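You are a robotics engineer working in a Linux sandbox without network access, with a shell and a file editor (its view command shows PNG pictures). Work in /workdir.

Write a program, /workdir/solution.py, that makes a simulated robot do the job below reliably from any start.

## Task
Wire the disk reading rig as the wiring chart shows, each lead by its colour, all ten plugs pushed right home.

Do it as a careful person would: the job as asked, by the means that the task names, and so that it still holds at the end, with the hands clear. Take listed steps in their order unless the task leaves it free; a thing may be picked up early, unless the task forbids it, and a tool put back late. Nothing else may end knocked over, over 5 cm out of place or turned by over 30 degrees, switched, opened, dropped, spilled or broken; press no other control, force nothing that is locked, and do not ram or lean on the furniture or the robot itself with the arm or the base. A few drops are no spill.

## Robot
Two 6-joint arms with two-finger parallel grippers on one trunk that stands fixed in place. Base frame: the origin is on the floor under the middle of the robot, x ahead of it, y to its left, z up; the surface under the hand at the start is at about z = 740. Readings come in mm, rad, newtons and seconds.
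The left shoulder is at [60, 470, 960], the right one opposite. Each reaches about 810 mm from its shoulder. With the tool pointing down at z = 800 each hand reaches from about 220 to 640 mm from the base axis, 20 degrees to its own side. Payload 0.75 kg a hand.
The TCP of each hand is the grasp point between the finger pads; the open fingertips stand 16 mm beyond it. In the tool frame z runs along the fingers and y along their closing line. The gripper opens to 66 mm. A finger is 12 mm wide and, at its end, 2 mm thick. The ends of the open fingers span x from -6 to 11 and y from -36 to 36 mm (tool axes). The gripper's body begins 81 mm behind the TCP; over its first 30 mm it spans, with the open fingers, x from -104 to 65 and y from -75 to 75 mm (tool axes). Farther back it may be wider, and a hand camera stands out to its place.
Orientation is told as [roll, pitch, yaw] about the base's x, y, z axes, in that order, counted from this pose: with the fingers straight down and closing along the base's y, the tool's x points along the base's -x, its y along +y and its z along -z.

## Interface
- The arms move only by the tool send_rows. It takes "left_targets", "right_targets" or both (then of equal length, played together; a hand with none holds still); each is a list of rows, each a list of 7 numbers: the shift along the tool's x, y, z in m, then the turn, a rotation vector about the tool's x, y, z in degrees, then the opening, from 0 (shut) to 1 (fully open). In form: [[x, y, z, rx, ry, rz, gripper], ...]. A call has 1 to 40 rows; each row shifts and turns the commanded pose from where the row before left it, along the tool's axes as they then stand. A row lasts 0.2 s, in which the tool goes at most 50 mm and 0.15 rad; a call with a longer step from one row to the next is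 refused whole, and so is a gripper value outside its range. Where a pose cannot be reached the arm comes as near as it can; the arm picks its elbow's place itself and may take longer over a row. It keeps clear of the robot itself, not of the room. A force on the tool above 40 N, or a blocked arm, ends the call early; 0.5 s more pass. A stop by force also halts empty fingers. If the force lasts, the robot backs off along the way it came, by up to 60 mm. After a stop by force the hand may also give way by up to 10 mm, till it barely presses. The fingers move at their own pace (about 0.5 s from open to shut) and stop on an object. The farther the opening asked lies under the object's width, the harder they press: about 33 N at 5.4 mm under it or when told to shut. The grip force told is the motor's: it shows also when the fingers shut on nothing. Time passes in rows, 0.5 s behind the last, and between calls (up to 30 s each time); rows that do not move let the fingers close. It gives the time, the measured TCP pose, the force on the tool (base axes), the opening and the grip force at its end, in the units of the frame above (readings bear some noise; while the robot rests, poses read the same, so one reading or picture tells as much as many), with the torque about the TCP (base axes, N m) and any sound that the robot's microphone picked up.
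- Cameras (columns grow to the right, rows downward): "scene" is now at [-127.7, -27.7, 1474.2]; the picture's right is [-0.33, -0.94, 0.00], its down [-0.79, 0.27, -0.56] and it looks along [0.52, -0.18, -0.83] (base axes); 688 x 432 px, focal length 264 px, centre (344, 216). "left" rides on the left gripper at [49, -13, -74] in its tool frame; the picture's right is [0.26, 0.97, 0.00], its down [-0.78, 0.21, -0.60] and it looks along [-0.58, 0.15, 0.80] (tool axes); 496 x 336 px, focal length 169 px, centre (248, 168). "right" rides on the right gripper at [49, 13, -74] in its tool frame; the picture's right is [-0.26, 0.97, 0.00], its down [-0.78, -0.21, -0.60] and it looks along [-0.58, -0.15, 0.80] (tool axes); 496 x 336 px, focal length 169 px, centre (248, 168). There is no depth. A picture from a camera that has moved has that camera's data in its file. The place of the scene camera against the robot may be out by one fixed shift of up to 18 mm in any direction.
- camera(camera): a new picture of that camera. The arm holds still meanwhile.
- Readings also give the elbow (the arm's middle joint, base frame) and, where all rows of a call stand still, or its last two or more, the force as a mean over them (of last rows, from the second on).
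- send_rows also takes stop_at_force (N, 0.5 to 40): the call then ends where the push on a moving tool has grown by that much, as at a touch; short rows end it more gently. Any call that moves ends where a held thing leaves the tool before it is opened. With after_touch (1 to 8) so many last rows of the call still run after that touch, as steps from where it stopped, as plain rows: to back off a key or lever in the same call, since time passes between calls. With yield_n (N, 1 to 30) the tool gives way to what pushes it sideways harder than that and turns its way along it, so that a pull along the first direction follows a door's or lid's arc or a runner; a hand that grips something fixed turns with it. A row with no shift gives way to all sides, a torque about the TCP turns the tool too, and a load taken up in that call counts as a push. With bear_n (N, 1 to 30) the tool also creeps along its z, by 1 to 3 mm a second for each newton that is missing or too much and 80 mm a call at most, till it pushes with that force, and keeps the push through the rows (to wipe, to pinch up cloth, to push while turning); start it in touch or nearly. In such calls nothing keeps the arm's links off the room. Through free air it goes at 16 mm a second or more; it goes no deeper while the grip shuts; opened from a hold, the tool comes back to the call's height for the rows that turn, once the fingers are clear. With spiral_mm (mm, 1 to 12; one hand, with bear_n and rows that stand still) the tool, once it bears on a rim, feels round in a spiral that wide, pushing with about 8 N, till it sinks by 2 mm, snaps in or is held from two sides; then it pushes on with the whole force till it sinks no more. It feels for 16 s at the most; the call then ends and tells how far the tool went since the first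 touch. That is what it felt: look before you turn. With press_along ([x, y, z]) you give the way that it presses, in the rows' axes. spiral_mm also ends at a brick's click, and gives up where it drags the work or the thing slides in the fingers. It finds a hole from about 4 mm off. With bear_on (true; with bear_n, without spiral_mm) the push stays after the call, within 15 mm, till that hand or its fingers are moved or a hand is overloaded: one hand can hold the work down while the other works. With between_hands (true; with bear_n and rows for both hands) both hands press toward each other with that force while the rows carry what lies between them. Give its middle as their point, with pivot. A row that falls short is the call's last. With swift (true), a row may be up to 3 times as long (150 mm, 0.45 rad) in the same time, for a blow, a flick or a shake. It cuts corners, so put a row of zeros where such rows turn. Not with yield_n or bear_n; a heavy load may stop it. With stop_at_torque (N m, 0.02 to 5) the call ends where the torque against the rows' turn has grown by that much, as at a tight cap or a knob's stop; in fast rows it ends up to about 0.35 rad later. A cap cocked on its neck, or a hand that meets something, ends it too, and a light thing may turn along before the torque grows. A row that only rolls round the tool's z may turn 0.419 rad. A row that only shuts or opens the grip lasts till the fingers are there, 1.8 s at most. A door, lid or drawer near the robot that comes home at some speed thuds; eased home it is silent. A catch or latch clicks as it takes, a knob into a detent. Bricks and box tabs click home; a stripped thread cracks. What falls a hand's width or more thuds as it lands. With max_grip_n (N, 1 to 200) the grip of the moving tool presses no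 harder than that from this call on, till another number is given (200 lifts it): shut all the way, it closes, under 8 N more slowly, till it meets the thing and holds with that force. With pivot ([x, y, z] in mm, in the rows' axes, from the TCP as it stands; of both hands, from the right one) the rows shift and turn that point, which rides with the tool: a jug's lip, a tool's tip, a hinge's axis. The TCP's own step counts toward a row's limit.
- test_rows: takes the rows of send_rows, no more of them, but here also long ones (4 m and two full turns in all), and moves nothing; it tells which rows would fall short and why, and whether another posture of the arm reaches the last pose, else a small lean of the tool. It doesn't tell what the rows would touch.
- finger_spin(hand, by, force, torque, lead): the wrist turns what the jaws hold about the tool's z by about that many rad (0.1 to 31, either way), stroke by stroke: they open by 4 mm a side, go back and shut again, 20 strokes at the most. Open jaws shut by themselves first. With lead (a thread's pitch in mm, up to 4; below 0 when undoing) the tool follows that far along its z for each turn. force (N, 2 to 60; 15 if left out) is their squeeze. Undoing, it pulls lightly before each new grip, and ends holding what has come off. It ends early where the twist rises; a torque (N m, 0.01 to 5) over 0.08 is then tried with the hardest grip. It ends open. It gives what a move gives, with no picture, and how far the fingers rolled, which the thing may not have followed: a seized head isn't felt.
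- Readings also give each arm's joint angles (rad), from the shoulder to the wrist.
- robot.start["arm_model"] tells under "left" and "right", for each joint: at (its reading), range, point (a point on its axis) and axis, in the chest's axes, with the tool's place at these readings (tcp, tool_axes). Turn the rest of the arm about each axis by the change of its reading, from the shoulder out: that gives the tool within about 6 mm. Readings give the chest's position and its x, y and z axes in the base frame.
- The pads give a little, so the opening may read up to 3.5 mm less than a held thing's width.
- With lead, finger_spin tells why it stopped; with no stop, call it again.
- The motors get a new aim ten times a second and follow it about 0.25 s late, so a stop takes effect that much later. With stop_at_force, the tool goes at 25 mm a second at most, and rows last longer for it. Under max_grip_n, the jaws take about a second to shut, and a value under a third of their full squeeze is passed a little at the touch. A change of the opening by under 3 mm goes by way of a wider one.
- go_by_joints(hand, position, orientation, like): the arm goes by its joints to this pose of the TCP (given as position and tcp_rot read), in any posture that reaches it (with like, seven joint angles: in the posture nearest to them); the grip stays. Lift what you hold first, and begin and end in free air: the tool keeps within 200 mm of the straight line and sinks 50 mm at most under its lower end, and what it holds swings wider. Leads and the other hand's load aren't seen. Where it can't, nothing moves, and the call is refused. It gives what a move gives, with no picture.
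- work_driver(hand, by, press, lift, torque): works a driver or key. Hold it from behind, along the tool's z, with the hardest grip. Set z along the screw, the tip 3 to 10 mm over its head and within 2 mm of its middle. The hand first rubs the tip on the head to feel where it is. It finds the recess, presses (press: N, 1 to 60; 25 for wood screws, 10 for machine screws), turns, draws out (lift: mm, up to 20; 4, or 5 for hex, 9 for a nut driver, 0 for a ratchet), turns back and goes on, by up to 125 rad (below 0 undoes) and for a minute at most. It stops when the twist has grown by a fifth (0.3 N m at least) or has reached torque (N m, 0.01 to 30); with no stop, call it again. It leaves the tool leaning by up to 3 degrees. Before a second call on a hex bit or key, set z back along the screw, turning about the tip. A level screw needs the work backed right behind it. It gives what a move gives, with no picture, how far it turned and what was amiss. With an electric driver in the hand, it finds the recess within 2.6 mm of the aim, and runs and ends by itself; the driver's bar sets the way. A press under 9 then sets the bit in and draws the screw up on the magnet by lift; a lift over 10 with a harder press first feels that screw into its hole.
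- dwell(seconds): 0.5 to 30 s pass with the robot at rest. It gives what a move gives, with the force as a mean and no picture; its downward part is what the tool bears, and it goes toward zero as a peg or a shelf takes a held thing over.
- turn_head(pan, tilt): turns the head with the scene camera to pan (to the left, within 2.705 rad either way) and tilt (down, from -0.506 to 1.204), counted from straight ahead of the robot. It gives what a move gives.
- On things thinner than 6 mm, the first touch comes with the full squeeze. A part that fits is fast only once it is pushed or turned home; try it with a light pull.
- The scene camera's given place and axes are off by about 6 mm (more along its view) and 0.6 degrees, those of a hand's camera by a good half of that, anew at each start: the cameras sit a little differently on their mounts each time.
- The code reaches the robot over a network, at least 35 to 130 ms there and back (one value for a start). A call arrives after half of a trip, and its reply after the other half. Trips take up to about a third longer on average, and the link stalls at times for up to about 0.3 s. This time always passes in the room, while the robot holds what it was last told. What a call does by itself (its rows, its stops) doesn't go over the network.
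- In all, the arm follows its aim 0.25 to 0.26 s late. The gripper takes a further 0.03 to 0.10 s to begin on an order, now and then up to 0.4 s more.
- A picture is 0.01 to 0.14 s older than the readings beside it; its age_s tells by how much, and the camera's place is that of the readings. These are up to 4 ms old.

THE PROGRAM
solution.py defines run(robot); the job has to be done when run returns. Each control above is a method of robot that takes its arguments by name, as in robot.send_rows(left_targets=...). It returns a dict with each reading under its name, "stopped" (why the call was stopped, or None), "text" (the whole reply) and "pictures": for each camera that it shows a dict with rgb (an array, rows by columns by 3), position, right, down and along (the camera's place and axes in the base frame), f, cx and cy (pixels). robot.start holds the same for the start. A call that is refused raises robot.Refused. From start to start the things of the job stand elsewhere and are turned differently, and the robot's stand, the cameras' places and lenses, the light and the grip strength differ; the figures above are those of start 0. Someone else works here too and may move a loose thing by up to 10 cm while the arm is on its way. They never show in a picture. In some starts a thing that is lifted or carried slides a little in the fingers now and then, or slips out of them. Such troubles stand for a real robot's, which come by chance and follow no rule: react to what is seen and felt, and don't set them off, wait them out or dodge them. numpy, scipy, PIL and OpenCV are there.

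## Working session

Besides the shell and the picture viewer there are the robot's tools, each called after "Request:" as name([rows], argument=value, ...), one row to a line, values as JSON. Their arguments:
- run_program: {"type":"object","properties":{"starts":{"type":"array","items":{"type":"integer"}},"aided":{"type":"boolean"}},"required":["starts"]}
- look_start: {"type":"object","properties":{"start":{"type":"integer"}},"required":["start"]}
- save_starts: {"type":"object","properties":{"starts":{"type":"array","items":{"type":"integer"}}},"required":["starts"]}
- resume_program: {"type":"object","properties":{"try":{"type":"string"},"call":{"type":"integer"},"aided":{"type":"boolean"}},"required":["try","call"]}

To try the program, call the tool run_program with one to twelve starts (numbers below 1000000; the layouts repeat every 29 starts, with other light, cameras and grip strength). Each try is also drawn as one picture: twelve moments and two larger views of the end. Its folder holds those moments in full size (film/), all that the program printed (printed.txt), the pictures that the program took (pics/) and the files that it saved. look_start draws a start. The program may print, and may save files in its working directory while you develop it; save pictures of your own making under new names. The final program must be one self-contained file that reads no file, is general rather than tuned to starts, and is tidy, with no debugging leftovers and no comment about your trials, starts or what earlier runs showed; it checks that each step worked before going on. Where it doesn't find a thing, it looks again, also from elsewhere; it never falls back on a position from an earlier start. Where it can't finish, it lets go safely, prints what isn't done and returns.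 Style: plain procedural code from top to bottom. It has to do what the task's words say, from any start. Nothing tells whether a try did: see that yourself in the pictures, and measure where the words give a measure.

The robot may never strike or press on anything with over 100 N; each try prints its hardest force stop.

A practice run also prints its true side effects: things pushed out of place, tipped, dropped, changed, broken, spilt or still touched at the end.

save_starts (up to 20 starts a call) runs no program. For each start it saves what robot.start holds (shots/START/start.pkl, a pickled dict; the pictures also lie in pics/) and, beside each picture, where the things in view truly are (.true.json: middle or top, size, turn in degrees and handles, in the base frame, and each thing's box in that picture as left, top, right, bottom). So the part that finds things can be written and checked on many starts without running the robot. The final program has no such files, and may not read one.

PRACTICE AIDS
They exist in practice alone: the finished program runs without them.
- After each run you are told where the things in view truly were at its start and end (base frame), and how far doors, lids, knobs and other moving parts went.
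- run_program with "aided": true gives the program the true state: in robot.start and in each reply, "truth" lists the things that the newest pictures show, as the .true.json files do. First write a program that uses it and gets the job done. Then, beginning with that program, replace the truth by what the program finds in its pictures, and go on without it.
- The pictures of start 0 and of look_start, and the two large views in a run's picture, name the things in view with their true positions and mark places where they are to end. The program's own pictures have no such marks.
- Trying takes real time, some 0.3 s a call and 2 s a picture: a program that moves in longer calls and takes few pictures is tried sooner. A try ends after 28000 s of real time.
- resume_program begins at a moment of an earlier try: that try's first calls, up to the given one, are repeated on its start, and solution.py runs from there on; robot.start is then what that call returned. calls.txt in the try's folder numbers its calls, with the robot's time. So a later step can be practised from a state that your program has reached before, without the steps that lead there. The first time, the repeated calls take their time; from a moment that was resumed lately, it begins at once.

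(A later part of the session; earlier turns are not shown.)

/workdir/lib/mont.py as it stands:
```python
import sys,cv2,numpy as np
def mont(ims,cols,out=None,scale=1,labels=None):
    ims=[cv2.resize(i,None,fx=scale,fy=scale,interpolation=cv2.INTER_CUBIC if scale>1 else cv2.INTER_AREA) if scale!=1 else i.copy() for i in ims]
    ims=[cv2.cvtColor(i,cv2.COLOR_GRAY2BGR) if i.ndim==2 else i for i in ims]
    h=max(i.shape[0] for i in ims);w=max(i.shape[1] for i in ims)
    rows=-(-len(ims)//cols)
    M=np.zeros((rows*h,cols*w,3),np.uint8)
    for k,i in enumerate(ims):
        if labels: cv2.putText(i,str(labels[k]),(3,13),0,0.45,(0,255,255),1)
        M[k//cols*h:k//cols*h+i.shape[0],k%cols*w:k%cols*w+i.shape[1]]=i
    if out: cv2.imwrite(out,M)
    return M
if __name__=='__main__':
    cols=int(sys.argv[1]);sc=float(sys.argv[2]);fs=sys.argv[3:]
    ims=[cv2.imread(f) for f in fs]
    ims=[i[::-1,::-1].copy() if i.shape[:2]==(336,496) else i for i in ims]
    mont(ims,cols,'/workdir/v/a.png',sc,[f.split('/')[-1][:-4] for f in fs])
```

View /workdir/v/a.png

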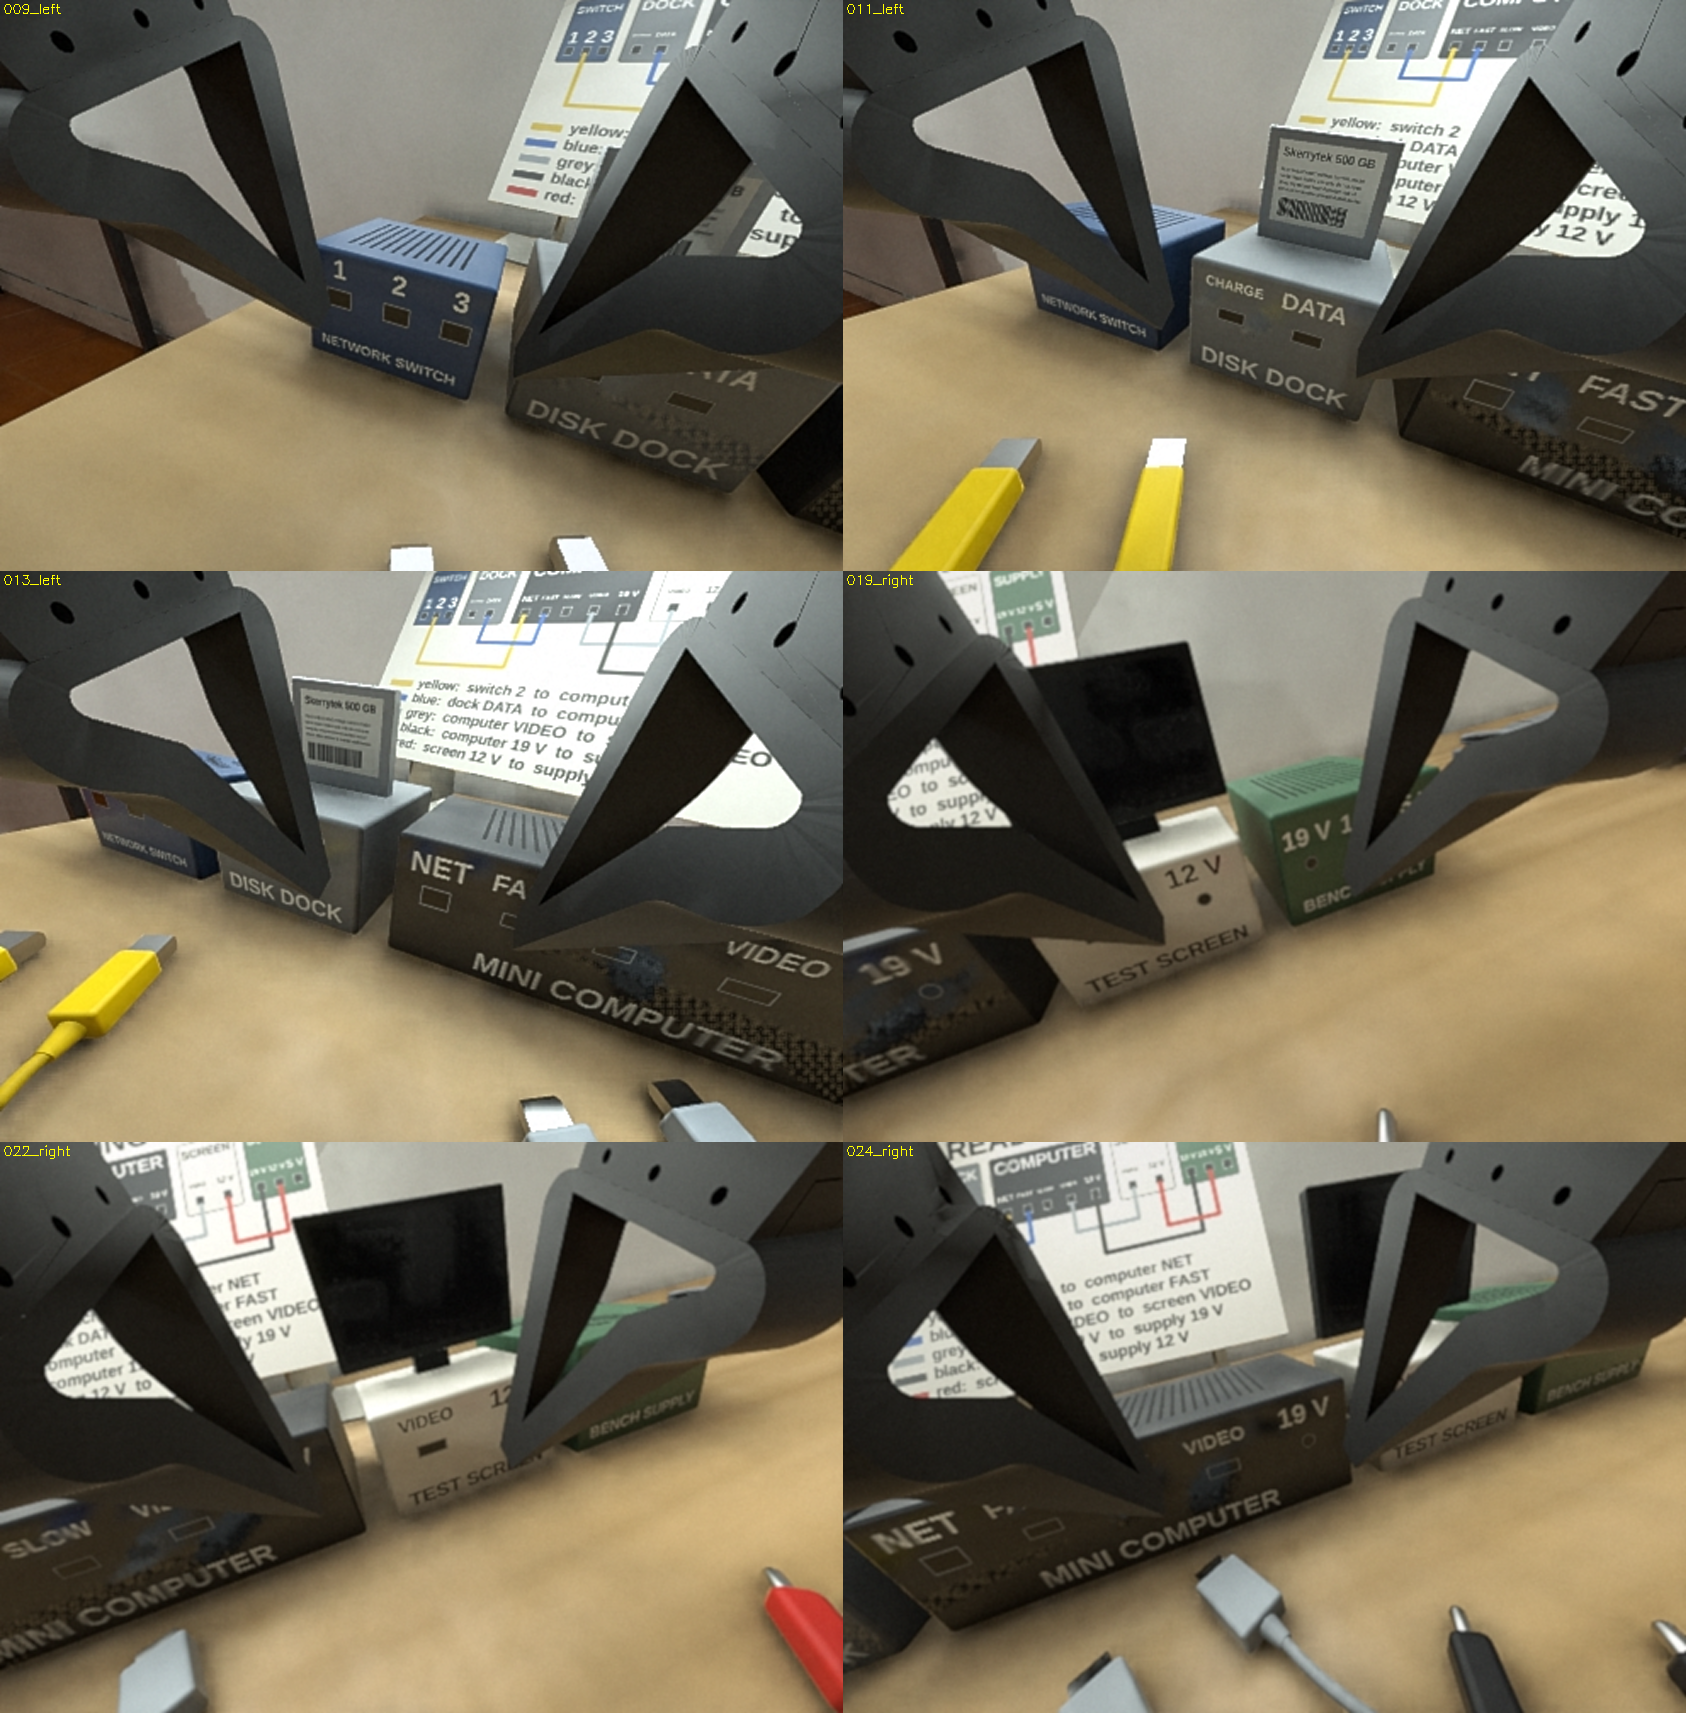

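```bash
cd /workdir; cat > t.py <<'E'
import json,pickle,numpy as np,cv2,sys
sys.path.insert(0,'lib')
from mont import mont
ims=[];S=set()
for i in range(20):
    d=pickle.load(open(f'shots/{i}/start.pkl','rb'))
    t=json.load(open(f'shots/{i}/pics/000_scene.true.json'))['things']
    S|={(x['name'],tuple(x['size'])) for x in t if 'size' in x}
    p=d['pictures']['scene']
    ys,xs=np.meshgrid(np.arange(420,-420,-1.),np.arange(780,480,-1.))
    P=np.stack([xs,ys,np.full_like(xs,800)],-1)-p['position']
    u=p['cx']+p['f']*(P@p['right'])/(P@p['along']);v=p['cy']+p['f']*(P@p['down'])/(P@p['along'])
    ims.append(cv2.remap(p['rgb'][...,::-1].copy(),u.astype('f4'),v.astype('f4'),cv2.INTER_CUBIC))
    o=[]
    for c in('left','right'):
        g=cv2.cvtColor(d['pictures'][c]['rgb'],cv2.COLOR_RGB2GRAY).astype('f4')
        gm=np.hypot(*np.gradient(g)); gb=np.hypot(*np.gradient(cv2.GaussianBlur(g,(0,0),2)))
        o+=[np.percentile(gm,99.5)/np.percentile(gb,99.5),np.median(abs(g-cv2.GaussianBlur(g,(0,0),2))),g.mean()]
    print(i,np.round(o,2),[x for x in t if 'chart' in x['name']])
print(S)
mont(ims[:12],2,'v/a.png',1,range(20))
E
python3 t.py
```

```text
0 [  3.03   1.56 122.99   2.17   1.37 103.84] []
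1 [  2.23   1.06  93.98   3.17   1.46 101.14] [{'name': 'wiring chart', 'centre': [753.0, 1.0, 906.0], 'size': [420.0, 173.0, 331.0], 'yaw': -92.0, 'tilt': 0, 'foot_top_z': [740.0, 1071.0], 'box': [330, 19, 511, 171]}]
2 [  3.07   1.14 112.41   2.87   1.52 129.65] []
3 [  2.67   1.5   99.86   2.73   1.74 138.42] []
4 [  3.79   1.41  96.09   2.49   1.26 102.67] [{'name': 'wiring chart', 'centre': [717.0, -129.0, 906.0], 'size': [420.0, 173.0, 331.0], 'yaw': -91.0, 'tilt': 0, 'foot_top_z': [740.0, 1071.0], 'box': [220, 94, 361, 210]}]
5 [  2.62   2.52 105.05   4.88   2.23  95.35] []
6 [  2.65   1.84  98.67   3.5    1.28 107.15] []
7 [ 3.24  1.2  94.32  2.12  1.35 85.3 ] []
8 [  2.69   1.55 105.43   3.77   1.09 103.43] [{'name': 'wiring chart', 'centre': [756.0, 53.0, 906.0], 'size': [420.0, 173.0, 331.0], 'yaw': -86.0, 'tilt': 0, 'foot_top_z': [740.0, 1071.0], 'box': [280, 6, 422, 127]}]
9 [  3.31   1.24  96.02   3.54   1.5  135.67] []
10 [ 2.56  1.92 79.02  2.85  1.64 93.52] []
11 [ 2.28  2.22 82.09  3.18  1.2  98.31] []
12 [  2.32   2.41 134.59   2.89   2.21 115.23] []
13 [  4.13   1.65 105.08   4.28   1.85 101.8 ] []
14 [  2.35   1.13  93.43   2.77   1.32 100.48] []
15 [  3.02   1.6   93.41   3.55   2.8  124.25] []
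16 [  2.43   1.81 116.49   3.52   1.81 119.41] [{'name': 'wiring chart', 'centre': [700.0, 42.0, 906.0], 'size': [420.0, 173.0, 331.0], 'yaw': -91.0, 'tilt': 0, 'foot_top_z': [740.0, 1071.0], 'box': [237, 66, 396, 191]}]
17 [  2.4    1.98 105.57   3.21   1.45 114.69] [{'name': 'wiring chart', 'centre': [746.0, -55.0, 906.0], 'size': [420.0, 173.0, 331.0], 'yaw': -87.0, 'tilt': 0, 'foot_top_z': [740.0, 1071.0], 'box': [294, 103, 422, 208]}]
18 [  2.31   2.15 103.06   2.66   1.47 132.94] []
19 [  2.26   1.75 105.23   3.53   1.59  90.46] []
{('blue data plug', (17.0, 10.0, 41.0)), ('yellow network plug', (14.0, 13.0, 43.0)), ('black power plug', (12.0, 12.0, 40.0)), ('red power plug', (12.0, 12.0, 40.0)), ('grey video plug', (21.0, 12.0, 41.0)), ('wiring chart', (420.0, 173.0, 331.0))}
```

View /workdir/v/a.png

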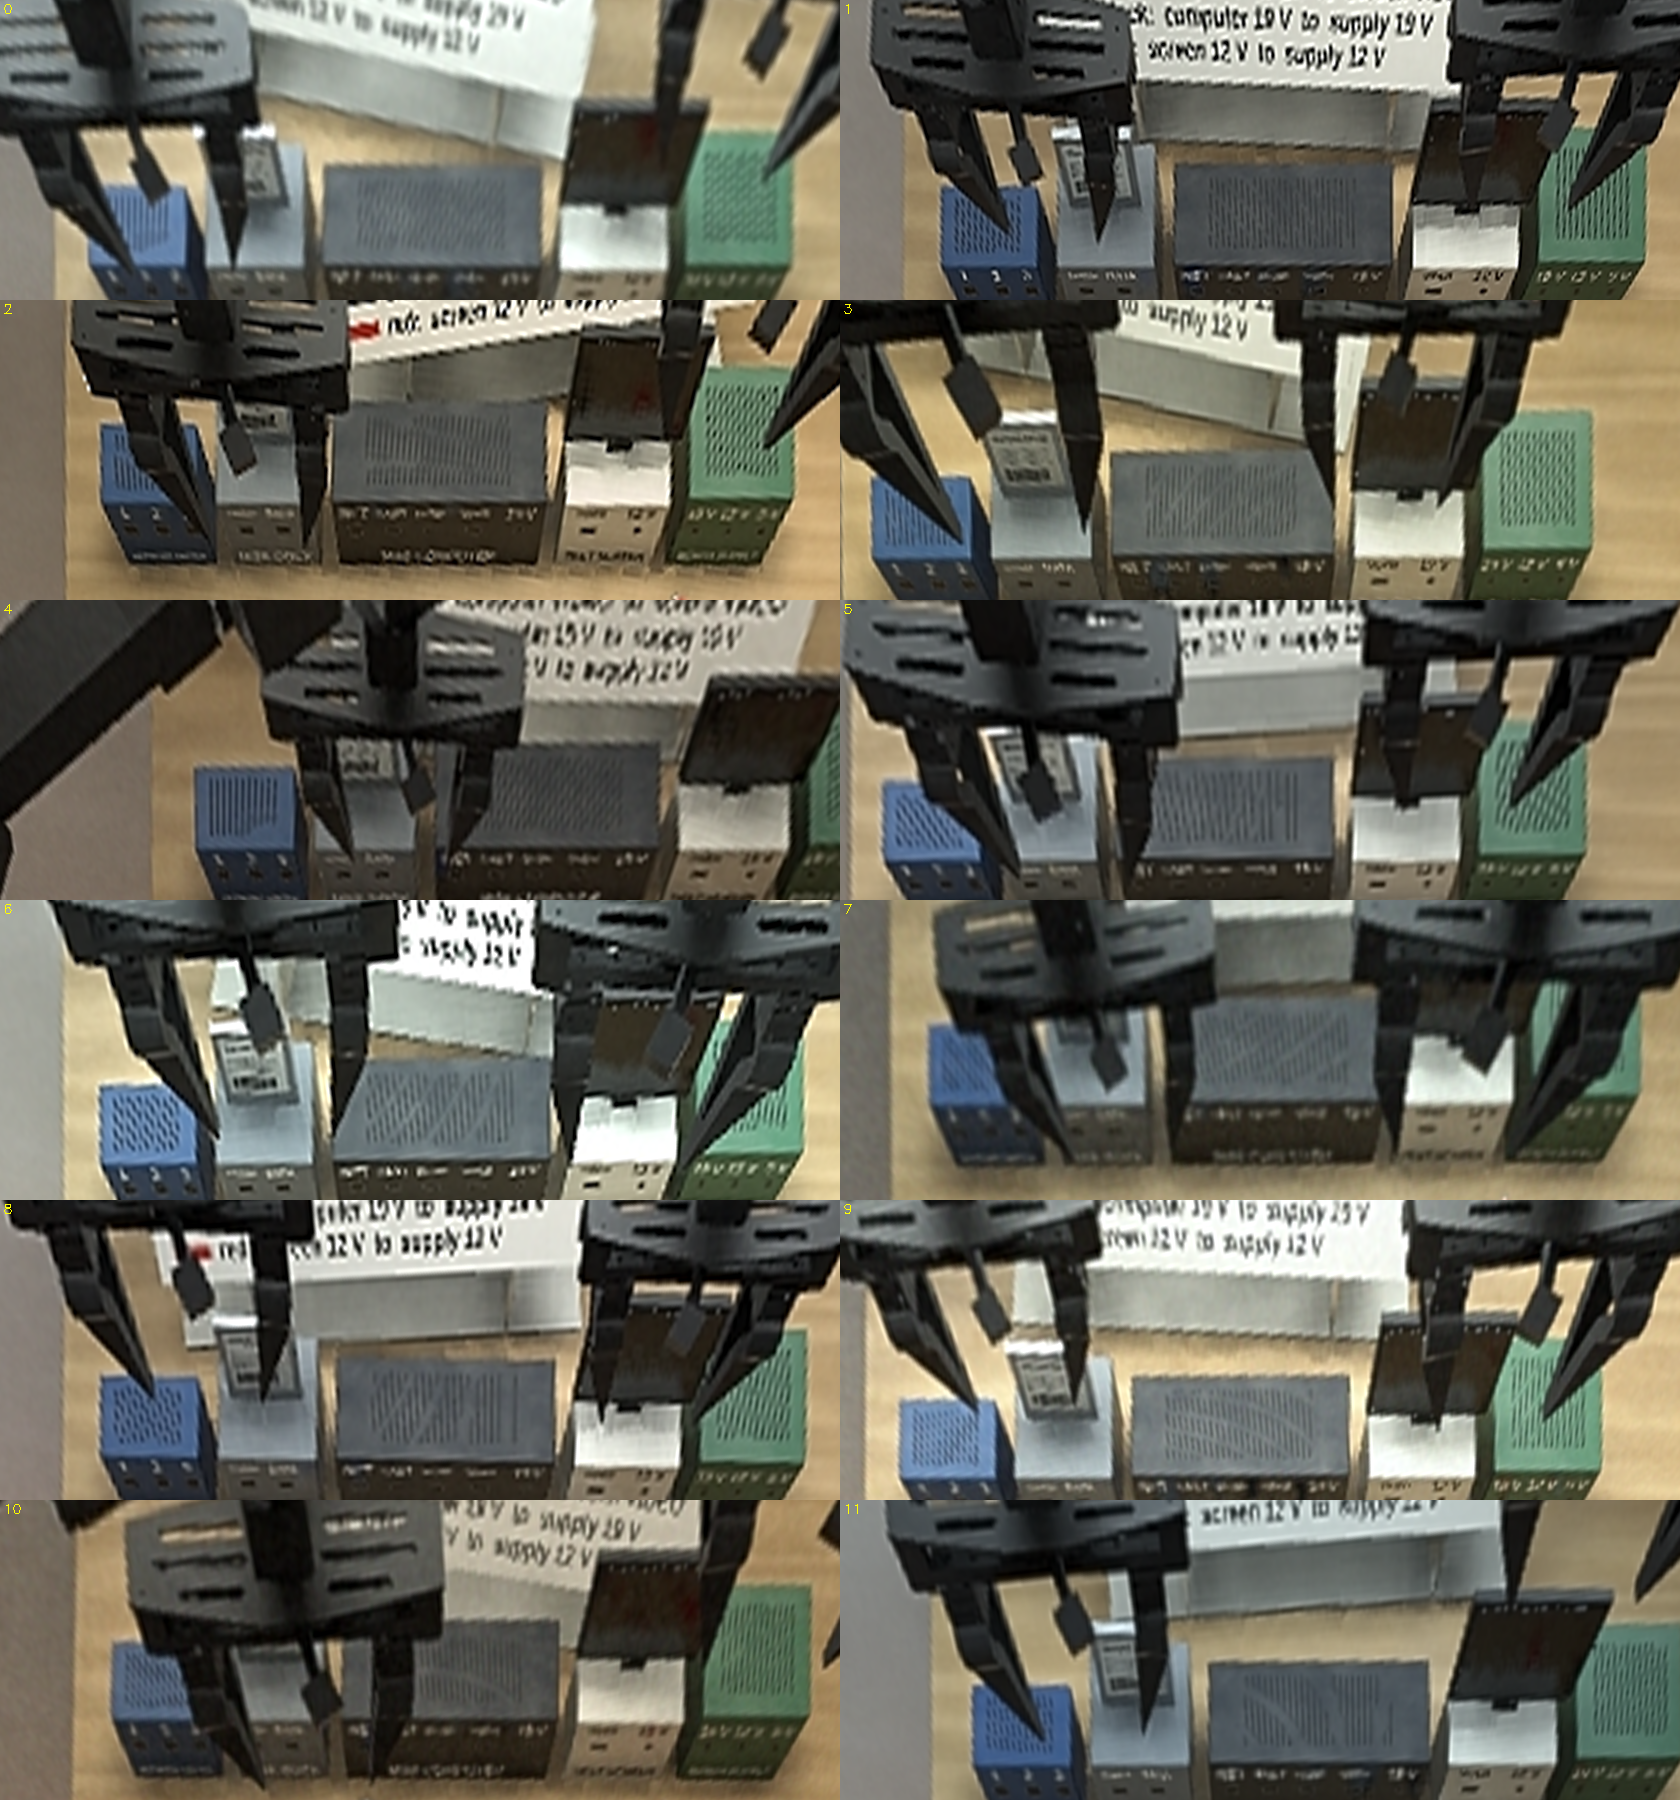

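```bash
cd /workdir; cat > lib/coarse.py <<'E'
import numpy as np,cv2
TABLE=740.
BOXES=[(341,243,75,57,(60,90,140)),(226,128,40,60,(130,140,148)),(108,-108,100,60,(75,78,82)),(-128,-236,55,60,(225,225,215)),(-256,-361,130,63,(70,125,85))]
def project(p,P):
    d=P-p['position'];z=d@p['along']
    return np.stack([p['cx']+p['f']*(d@p['right'])/z,p['cy']+p['f']*(d@p['down'])/z],-1)
def coarse(p):
    pts=[];col=[]
    for a,b,dp,h,c in BOXES:
        for y in np.linspace(a-6,b+6,6):
            for x in np.linspace(6,dp-6,4): pts.append((x,y,h));col.append(c)
            for z in (15,30,48): pts.append((0,y,z));col.append(np.array(c)*[.65,.58,.5])
            pts.append((-15,y,0));col.append((180,150,100))
    pts=np.array(pts,float);col=np.log(np.array(col,float)+10)
    M=np.array([[.3,.3,.3],[1,0,-1],[-1,2,-1]])
    col=col@M.T;col-=col.mean(0)
    img=(np.log(cv2.GaussianBlur(p['rgb'].astype('f4'),(0,0),.8)+10)@M.T).astype('f4')
    g=np.stack(np.meshgrid(np.arange(400,700,4.),np.arange(-260,260,4.),[TABLE]),-1).reshape(-1,1,3)
    best=(-1,)
    for yaw in np.radians(np.arange(-6,6.1,1.5)):
        c,s=np.cos(yaw),np.sin(yaw)
        uv=project(p,g+pts@np.array([[c,s,0],[-s,c,0],[0,0,1]])).astype('f4')
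        v=cv2.remap(img,uv,None,cv2.INTER_LINEAR,borderMode=cv2.BORDER_REPLICATE);v-=v.mean(1,keepdims=True)
        sc=(v*col).sum((1,2))/np.sqrt((v*v).sum((1,2))*(col*col).sum()+1e-9)
        k=sc.argmax()
        if sc[k]>best[0]: best=(float(sc[k]),g[k,0],float(yaw))
    return best
E
cat > t.py <<'E'
import json,pickle,numpy as np,cv2,sys
sys.path.insert(0,'lib')
from coarse import *
for i in range(20):
    d=pickle.load(open(f'shots/{i}/start.pkl','rb'))
    print(i,coarse(d['pictures']['scene']))
E
time python3 t.py
```

```text
0 (0.8362728360175951, array([508.,  -8., 740.]), -0.026179938779914945)
1 (0.8605910065366857, array([508., -20., 740.]), 0.0)
2 (0.7240027195678587, array([572., -12., 740.]), 0.0)
3 (0.8305901513495686, array([520.,  40., 740.]), 0.0)
4 (0.8486710073045466, array([ 528., -124.,  740.]), 0.0)
5 (0.7832439232873349, array([516.,  36., 740.]), 0.0)
6 (0.7927176843750331, array([516., -24., 740.]), 0.0)
7 (0.6811330168840736, array([568., -16., 740.]), 0.0)
8 (0.8505165197451344, array([516., -20., 740.]), -0.026179938779914945)
9 (0.8443986191810019, array([500.,  20., 740.]), 0.0)
10 (0.7096804290000986, array([556., -32., 740.]), 0.0)
11 (0.8829401030297614, array([512., -56., 740.]), 0.0)
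12 (0.7422196218936965, array([516.,  40., 740.]), 0.0)
13 (0.8001795588891683, array([508.,  32., 740.]), 0.0)
14 (0.7059340059123578, array([560.,  88., 740.]), 0.0)
15 (0.8263998958902709, array([512.,   4., 740.]), 0.0)
16 (0.8365017710595138, array([452., -52., 740.]), 0.0)
17 (0.8328525896231072, array([520.,  -4., 740.]), 0.0)
18 (0.742101732602498, array([580.,  88., 740.]), 0.0)
19 (0.8065396177421156, array([512.,  -4., 740.]), 0.0)
real	0m37.043s
user	0m31.106s
sys	0m8.087s
```

```bash
cd /workdir; cat > lib/base0.py <<'E'
import numpy as np, pickle
from scipy.spatial.transform import Rotation as Rot
R0=np.diag([-1.,1,-1])
def pose(r,h):
    return np.array(r[h+'_position'],float), Rot.from_euler('xyz',r[h+'_tcp_rot']).as_matrix()@R0
def ori(pitch,yaw=0,roll=0):
    return Rot.from_euler('z',yaw,degrees=True).as_matrix()@Rot.from_euler('x',roll,degrees=True).as_matrix()@Rot.from_euler('y',-pitch,degrees=True).as_matrix()@R0
def rows_to(p0,R0_,p1,R1,g,step=30,astep=0.1,n=None):
    rv=Rot.from_matrix(R0_.T@R1).as_rotvec()
    n=n or int(max(1,np.ceil(np.linalg.norm(p1-p0)/step),np.ceil(np.linalg.norm(rv)/astep)))
    rows=[];R=R0_
    for i in range(n):
        rows.append([*(R.T@(p1-p0)/n/1000),*np.degrees(rv/n),g])
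        R=R@Rot.from_rotvec(rv/n).as_matrix()
    return [[float(x) for x in r] for r in rows]
E
cat > e.py <<'E'
def run(robot):
    r=robot.start
    sc,o,yaw=coarse(r['pictures']['scene'])
    cmd={h:pose(r,h) for h in('left','right')}
    log=[];pics=[];last=[r]
    def go(h,p,R,g=1,tag=''):
        p=np.array(p,float)
        r=robot.send_rows(**{h+'_targets':rows_to(*cmd[h],p,R,g)})
        cmd[h]=(p,R)
        q,Q=pose(r,h)
        print(tag,h,p,'err',(q-p).round(1),q,np.degrees(Rot.from_matrix(Q@R.T).as_rotvec()).round(2),r[h+'_ft_force'],r['stopped'],r['time_s'])
        log.append((tag,h,p,R,g,r));last[0]=r
        return r
    def cam(c,tag):
        r=robot.camera(camera=c); pics.append((tag,c,r['pictures'][c],last[0],r.get('truth'))); return r
    go('left',[330,330,900],ori(25));go('right',[330,-330,900],ori(25))
    for h,s in(('left',1),('right',-1)):
        for i,y in enumerate(np.linspace(o[1]+s*330,-s*15,9)):
            go(h,[o[0]-38,y,795+8*(i%2)],ori(48),1,'rig'); cam(h,'rig')
        for i,y in enumerate(np.linspace(s*25,o[1]+s*310,7)):
            go(h,[o[0]-33,y,790],ori(25,-s*8*(i%2)),1,'rig'); cam(h,'rig')
        go(h,[o[0]-130,o[1]+s*100,830],ori(45),1,'rig'); cam(h,'rig')
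        go(h,[o[0]-170,o[1]+s*160,830],ori(35,-s*10),1,'rig'); cam(h,'rig')
        p=np.array([o[0]-50,s*80,800.])
        go(h,p,ori(30),1)
        if h=='left':
          for ax in range(3):
            for d in [1.5]*6+[-1.5]*12+[1.5]*6:
                p=p+np.eye(3)[ax]*d
                go(h,p,ori(30),1,'step')
        go(h,[330,s*330,900],ori(25))
        go(h,[430,s*400,1100],ori(60))
        for g in (1,.7,.4,.2,0):
            go(h,[430,s*400,1100],ori(60),g);go(h,[430,s*400,1100],ori(60),g);cam(h,'fing')
    robot.turn_head(pan=0,tilt=.75)
    cam('scene','scene')
    pickle.dump((o,robot.start,log,pics),open('log.pkl','wb'))
E
cat lib/base0.py lib/coarse.py e.py > solution.py
```

```text
(no output)
```

Request:
run_program(starts=[13], aided=true)

```text
start 13: the program ran to its end; ended at 152 s after 184 calls; force stops 0; side effects: none; picture: runs/003_start13/film.png
truly, at the start (base frame, mm): yellow network lead middle [339.0, 288.0, 743.0]; yellow network plug middle [444.0, 302.0, 746.0], turned -97.0 degrees; yellow network plug middle [439.0, 250.0, 746.0], turned -95.0 degrees; blue data lead middle [328.0, 192.0, 743.0]; blue data plug middle [433.0, 190.0, 745.0], turned -104.0 degrees; blue data plug middle [421.0, 143.0, 745.0], turned -108.0 degrees; grey video lead middle [292.0, 33.0, 743.0]; grey video plug middle [397.0, 37.0, 746.0], turned -102.0 degrees; grey video plug middle [386.0, -13.0, 746.0], turned -102.0 degrees; black power lead middle [354.0, -114.0, 743.0]; black power plug middle [458.0, -98.0, 746.0], turned -96.0 degrees; black power plug middle [453.0, -150.0, 746.0], turned -96.0 degrees; red power lead middle [318.0, -286.0, 743.0]; red power plug middle [409.0, -233.0, 746.0], turned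 -74.0 degrees; red power plug middle [423.0, -283.0, 746.0], turned -74.0 degrees
truly, at the end (base frame, mm): yellow network lead middle [339.0, 288.0, 743.0]; yellow network plug middle [444.0, 302.0, 746.0], turned -97.0 degrees; yellow network plug middle [439.0, 250.0, 746.0], turned -95.0 degrees; blue data lead middle [328.0, 192.0, 743.0]; blue data plug middle [433.0, 190.0, 745.0], turned -104.0 degrees; blue data plug middle [421.0, 143.0, 745.0], turned -108.0 degrees; grey video lead middle [292.0, 33.0, 743.0]; grey video plug middle [397.0, 37.0, 746.0], turned -102.0 degrees; grey video plug middle [386.0, -13.0, 746.0], turned -102.0 degrees; black power lead middle [354.0, -114.0, 743.0]; black power plug middle [458.0, -98.0, 746.0], turned -96.0 degrees; black power plug middle [453.0, -150.0, 746.0], turned -96.0 degrees; red power lead middle [318.0, -286.0, 743.0]; red power plug middle [409.0, -233.0, 746.0], turned -74.0 degrees; red power plug middle [423.0, -283.0, 746.0], turned -74.0 degrees; pink t-shirt middle [377.0, -656.0, 768.0], its own corners (two of the hem, then the upper outer ends) [[314.0, -638.0, 742.0], [343.0, -725.0, 742.0], [373.0, -752.0, 741.0], [333.0, -574.0, 741.0]], the middle of its top edge [477.0, -677.0, 742.0], 20% lying open
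-2.9] None 124.3
rig right [ 475.         -109.33333333  790.        ] err [ -5.   -0.4 -14.6] [ 470.  -109.7  775.4] [-0.94  1.22  0.09] [5.4, 6.6, -3.2] None 125.6
rig right [ 475.  -151.5  790. ] err [ -3.6   1.2 -14.3] [ 471.4 -150.3  775.7] [-0.81  1.29 -0.26] [5.3, 3.4, -3.2] None 126.7
rig right [ 475.         -193.66666667  790.        ] err [ -3.4   2.7 -10.2] [ 471.6 -191.   779.8] [-0.37  1.28  0.06] [4.8, 4.1, -2.4] None 127.9
rig right [ 475.         -235.83333333  790.        ] err [ -3.9   3.3 -11. ] [ 471.1 -232.5  779. ] [-0.17  1.21 -0.32] [4.7, 3.3, -3.3] None 129.1
rig right [ 475. -278.  790.] err [ -3.4   4.  -10.1] [ 471.6 -274.   779.9] [0.16 1.22 0.19] [4.4, 2.8, -3.2] None 130.3
rig right [378. -68. 830.] err [-1.1  0.   3.8] [376.9 -68.  833.8] [0.37 0.25 0.19] [-2.7, -6.1, 1.1] None 132.7
rig right [ 338. -128.  830.] err [ 0.3  2.2 -5.9] [ 338.3 -125.8  824.1] [-0.55 -0.11 -0.08] [1.6, 4.7, -2.7] None 134.4
 right [458. -80. 800.] err [-2.7 -0.4  6. ] [455.3 -80.4 806. ] [ 0.69 -0.02  0.23] [-4.2, -4.8, 0.8] None 136.1
 right [ 330. -330.  900.] err [ 4.2  3.7 -1.6] [ 334.2 -326.3  898.4] [0.47 0.08 0.1 ] [3.6, 3.1, -1.6] None 138.8
 right [ 430. -400. 1100.] err [ -2.1  -0.8 -11.2] [ 427.9 -400.8 1088.8] [ 0.7   1.84 -0.24] [0.6, 0.6, -1.9] None 141.0
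 right [ 430. -400. 1100.] err [-1.6 -0.9 -9.4] [ 428.4 -400.9 1090.6] [ 0.63  1.49 -0.28] [-0.6, 0.0, -2.5] None 141.8
 right [ 430. -400. 1100.] err [-1.5 -0.8 -8.9] [ 428.5 -400.8 1091.1] [ 0.63  1.49 -0.28] [0.6, -0.5, -3.1] None 142.7
 right [ 430. -400. 1100.] err [-1.2 -1.  -8. ] [ 428.8 -401.  1092. ] [ 0.57  1.38 -0.27] [1.0, -1.1, -2.4] None 143.9
 right [ 430. -400. 1100.] err [-1.1 -1.  -7.5] [ 428.9 -401.  1092.5] [ 0.63  1.32 -0.28] [0.8, -1.4, -3.2] None 144.7
 right [ 430. -400. 1100.] err [-0.8 -1.3 -6.7] [ 429.2 -401.3 1093.3] [ 0.57  1.09 -0.38] [0.8, -1.0, -1.6] None 145.9
 right [ 430. -400. 1100.] err [-0.8 -1.3 -6.4] [ 429.2 -401.3 1093.6] [ 0.63  1.09 -0.4 ] [0.6, -1.1, -1.3] None 146.8
 right [ 430. -400. 1100.] err [-1.2 -1.1 -7.2] [ 428.8 -401.1 1092.8] [ 0.51  1.5  -0.02] [0.5, 0.4, -1.7] None 148.0
 right [ 430. -400. 1100.] err [-1.  -1.3 -6.6] [ 429.  -401.3 1093.4] [ 0.57  1.38 -0.1 ] [0.7, -0.7, -1.9] None 148.8
 right [ 430. -400. 1100.] err [-0.5 -2.  -5.5] [ 429.5 -402.  1094.5] [ 0.48  1.1  -0.3 ] [1.4, 0.2, -0.5] None 150.0
 right [ 430. -400. 1100.] err [-0.5 -2.  -5.3] [ 429.5 -402.  1094.7] [ 0.47  0.98 -0.3 ] [0.7, -0.3, -0.9] None 150.9
```

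```bash
cd /workdir; cat > t.py <<'E'
import pickle,numpy as np,sys,cv2
sys.path.insert(0,'lib')
from mont import mont
o,st,log,pics=pickle.load(open('runs/003_start13/log.pkl','rb'))
prev=None
for tag,h,p,R,g,r in log:
    q=np.array(r[h+'_position'])
    if tag=='step': print((p-[458,80,800]).round(1).tolist(),(q-[458,80,800]).round(1).tolist(),r[h+'_ft_force'])
mont([p[2]['rgb'][::-1,::-1,::-1] for p in pics if p[0]=='rig'][::2],4,'v/a.png',.85)
E
python3 t.py
```

```text
[1.5, 0.0, 0.0] [-1.0, -1.1, 4.1] [-4.8, 5.1, 1.9]
[3.0, 0.0, 0.0] [0.2, -1.1, 4.0] [-4.4, 5.5, 1.3]
[4.5, 0.0, 0.0] [2.5, -0.9, 4.6] [-4.4, 5.4, 1.8]
[6.0, 0.0, 0.0] [3.3, -0.8, 4.0] [-3.9, 4.6, 0.7]
[7.5, 0.0, 0.0] [4.4, -1.3, 4.2] [-4.3, 5.2, 1.4]
[9.0, 0.0, 0.0] [7.2, -1.6, 4.4] [-4.8, 6.1, 1.3]
[7.5, 0.0, 0.0] [7.3, -1.7, 4.4] [-1.5, 2.0, 0.4]
[6.0, 0.0, 0.0] [7.3, -1.6, 4.3] [-0.1, 1.6, 0.7]
[4.5, 0.0, 0.0] [7.1, -1.7, 4.3] [0.5, -0.9, 1.2]
[3.0, 0.0, 0.0] [5.0, -1.2, 2.7] [1.4, -2.5, 0.4]
[1.5, 0.0, 0.0] [3.8, -1.6, 2.2] [1.1, -1.9, 0.4]
[0.0, 0.0, 0.0] [2.3, 0.2, 0.0] [2.7, -2.8, 0.4]
[-1.5, 0.0, 0.0] [0.8, 0.2, -1.1] [2.0, -2.1, 0.5]
[-3.0, 0.0, 0.0] [-1.2, -0.6, -1.4] [2.3, -2.9, -1.0]
[-4.5, 0.0, 0.0] [-3.0, 0.2, -3.0] [2.2, -3.0, 0.1]
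[-6.0, 0.0, 0.0] [-4.2, 0.7, -4.2] [2.6, -3.2, -0.4]
[-7.5, 0.0, 0.0] [-5.2, -0.1, -4.2] [2.4, -2.9, -1.5]
[-9.0, 0.0, 0.0] [-8.0, -0.4, -5.9] [3.1, -4.0, -0.7]
[-7.5, 0.0, 0.0] [-8.7, 0.3, -6.3] [4.2, -3.1, -1.0]
[-6.0, 0.0, 0.0] [-8.7, 0.3, -6.3] [-0.1, 0.8, -1.7]
[-4.5, 0.0, 0.0] [-7.3, 1.6, -6.2] [-0.1, 1.3, 0.0]
[-3.0, 0.0, 0.0] [-6.1, 2.5, -6.2] [-2.5, 1.9, -0.1]
[-1.5, 0.0, 0.0] [-4.4, 2.0, -4.8] [-3.0, 3.4, -0.5]
[0.0, 0.0, 0.0] [-2.9, 0.6, -3.1] [-3.1, 3.3, -0.7]
[0.0, 1.5, 0.0] [-2.2, 1.1, -2.9] [0.2, -0.4, 0.5]
[0.0, 3.0, 0.0] [-1.4, 2.1, -3.0] [2.2, -3.0, 0.3]
[0.0, 4.5, 0.0] [-1.8, 3.3, -4.3] [2.1, -4.0, -0.9]
[0.0, 6.0, 0.0] [-1.5, 5.6, -5.4] [2.9, -4.9, -1.7]
[0.0, 7.5, 0.0] [-1.3, 7.4, -6.4] [2.9, -4.5, -1.3]
[0.0, 9.0, 0.0] [-1.4, 9.1, -8.3] [3.3, -4.5, -1.6]
[0.0, 7.5, 0.0] [-1.7, 9.8, -8.7] [0.3, -0.9, -0.9]
[0.0, 6.0, 0.0] [-1.6, 9.6, -8.5] [-1.2, 2.4, -1.2]
[0.0, 4.5, 0.0] [-1.7, 7.1, -7.0] [-1.9, 3.7, -0.8]
[0.0, 3.0, 0.0] [-1.3, 5.5, -5.4] [-3.0, 4.3, 0.1]
[0.0, 1.5, 0.0] [-0.7, 3.0, -3.2] [-3.4, 4.4, -0.3]
[0.0, 0.0, 0.0] [-0.1, 1.2, -1.3] [-2.9, 4.0, -0.2]
[0.0, -1.5, 0.0] [-0.2, -1.1, 0.5] [-3.5, 4.9, 0.3]
[0.0, -3.0, 0.0] [-0.1, -2.7, 2.0] [-3.2, 5.2, 0.9]
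[0.0, -4.5, 0.0] [-0.3, -3.4, 2.4] [-4.0, 5.2, 0.1]
[0.0, -6.0, 0.0] [0.3, -5.1, 3.8] [-3.4, 5.0, 1.4]
[0.0, -7.5, 0.0] [1.1, -6.5, 3.7] [-3.8, 5.3, 1.5]
[0.0, -9.0, 0.0] [1.4, -7.9, 2.8] [-3.6, 5.8, 0.8]
[0.0, -7.5, 0.0] [1.1, -8.2, 2.9] [-2.6, 3.6, 1.4]
[0.0, -6.0, 0.0] [1.1, -8.2, 2.7] [0.8, -1.5, 1.7]
[0.0, -4.5, 0.0] [0.7, -6.6, 1.4] [1.0, -2.7, 0.2]
[0.0, -3.0, 0.0] [0.1, -4.9, -0.6] [2.3, -2.6, 0.1]
[0.0, -1.5, 0.0] [-0.5, -3.5, -2.7] [2.6, -3.1, -0.4]
[0.0, 0.0, 0.0] [-0.4, -1.8, -3.6] [1.7, -3.8, 0.2]
[0.0, 0.0, 1.5] [-0.5, -1.6, -3.7] [1.7, -4.0, -0.9]
[0.0, 0.0, 3.0] [-0.5, -1.4, -3.9] [2.1, -4.3, -1.4]
[0.0, 0.0, 4.5] [-0.9, -1.3, -4.1] [2.0, -1.5, -0.6]
[0.0, 0.0, 6.0] [-1.1, -1.2, -4.1] [2.0, -2.6, -2.2]
[0.0, 0.0, 7.5] [-1.4, -0.6, -4.2] [2.8, -3.5, -2.4]
[0.0, 0.0, 9.0] [-1.8, -0.1, -4.3] [4.2, -4.5, -2.6]
[0.0, 0.0, 7.5] [-2.0, 0.0, -4.5] [3.0, -5.0, -2.4]
[0.0, 0.0, 6.0] [-2.2, 0.4, -4.7] [3.7, -4.1, -2.3]
[0.0, 0.0, 4.5] [-2.1, 0.6, -4.5] [1.3, -3.3, -1.3]
[0.0, 0.0, 3.0] [-1.8, 0.3, -4.3] [1.2, -3.8, 0.4]
[0.0, 0.0, 1.5] [-1.4, -0.1, -4.1] [1.4, -1.2, 0.1]
[0.0, 0.0, 0.0] [-1.3, -0.2, -4.0] [0.4, 0.2, -0.7]
[0.0, 0.0, -1.5] [-0.9, -0.8, -3.5] [2.1, -2.4, 0.6]
[0.0, 0.0, -3.0] [-0.4, -1.3, -3.3] [2.1, -4.1, -0.2]
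[0.0, 0.0, -4.5] [0.1, -1.3, -3.4] [1.0, -1.5, 0.2]
[0.0, 0.0, -6.0] [0.9, -1.4, -3.4] [0.8, -2.1, 1.8]
[0.0, 0.0, -7.5] [1.1, -1.5, -3.5] [0.8, -1.1, 0.8]
[0.0, 0.0, -9.0] [1.4, -1.8, -3.5] [0.2, -0.3, 2.4]
[0.0, 0.0, -7.5] [1.4, -1.7, -3.7] [-0.1, -1.0, 0.1]
[0.0, 0.0, -6.0] [0.9, -1.8, -3.9] [-0.3, -0.2, 0.8]
[0.0, 0.0, -4.5] [0.6, -1.7, -4.2] [0.8, -0.8, -0.8]
[0.0, 0.0, -3.0] [0.4, -1.5, -4.4] [1.9, -1.4, -0.3]
[0.0, 0.0, -1.5] [0.2, -0.8, -4.6] [2.8, -1.8, -0.7]
[0.0, 0.0, 0.0] [-0.3, -0.3, -4.9] [1.8, -1.3, -1.0]
```

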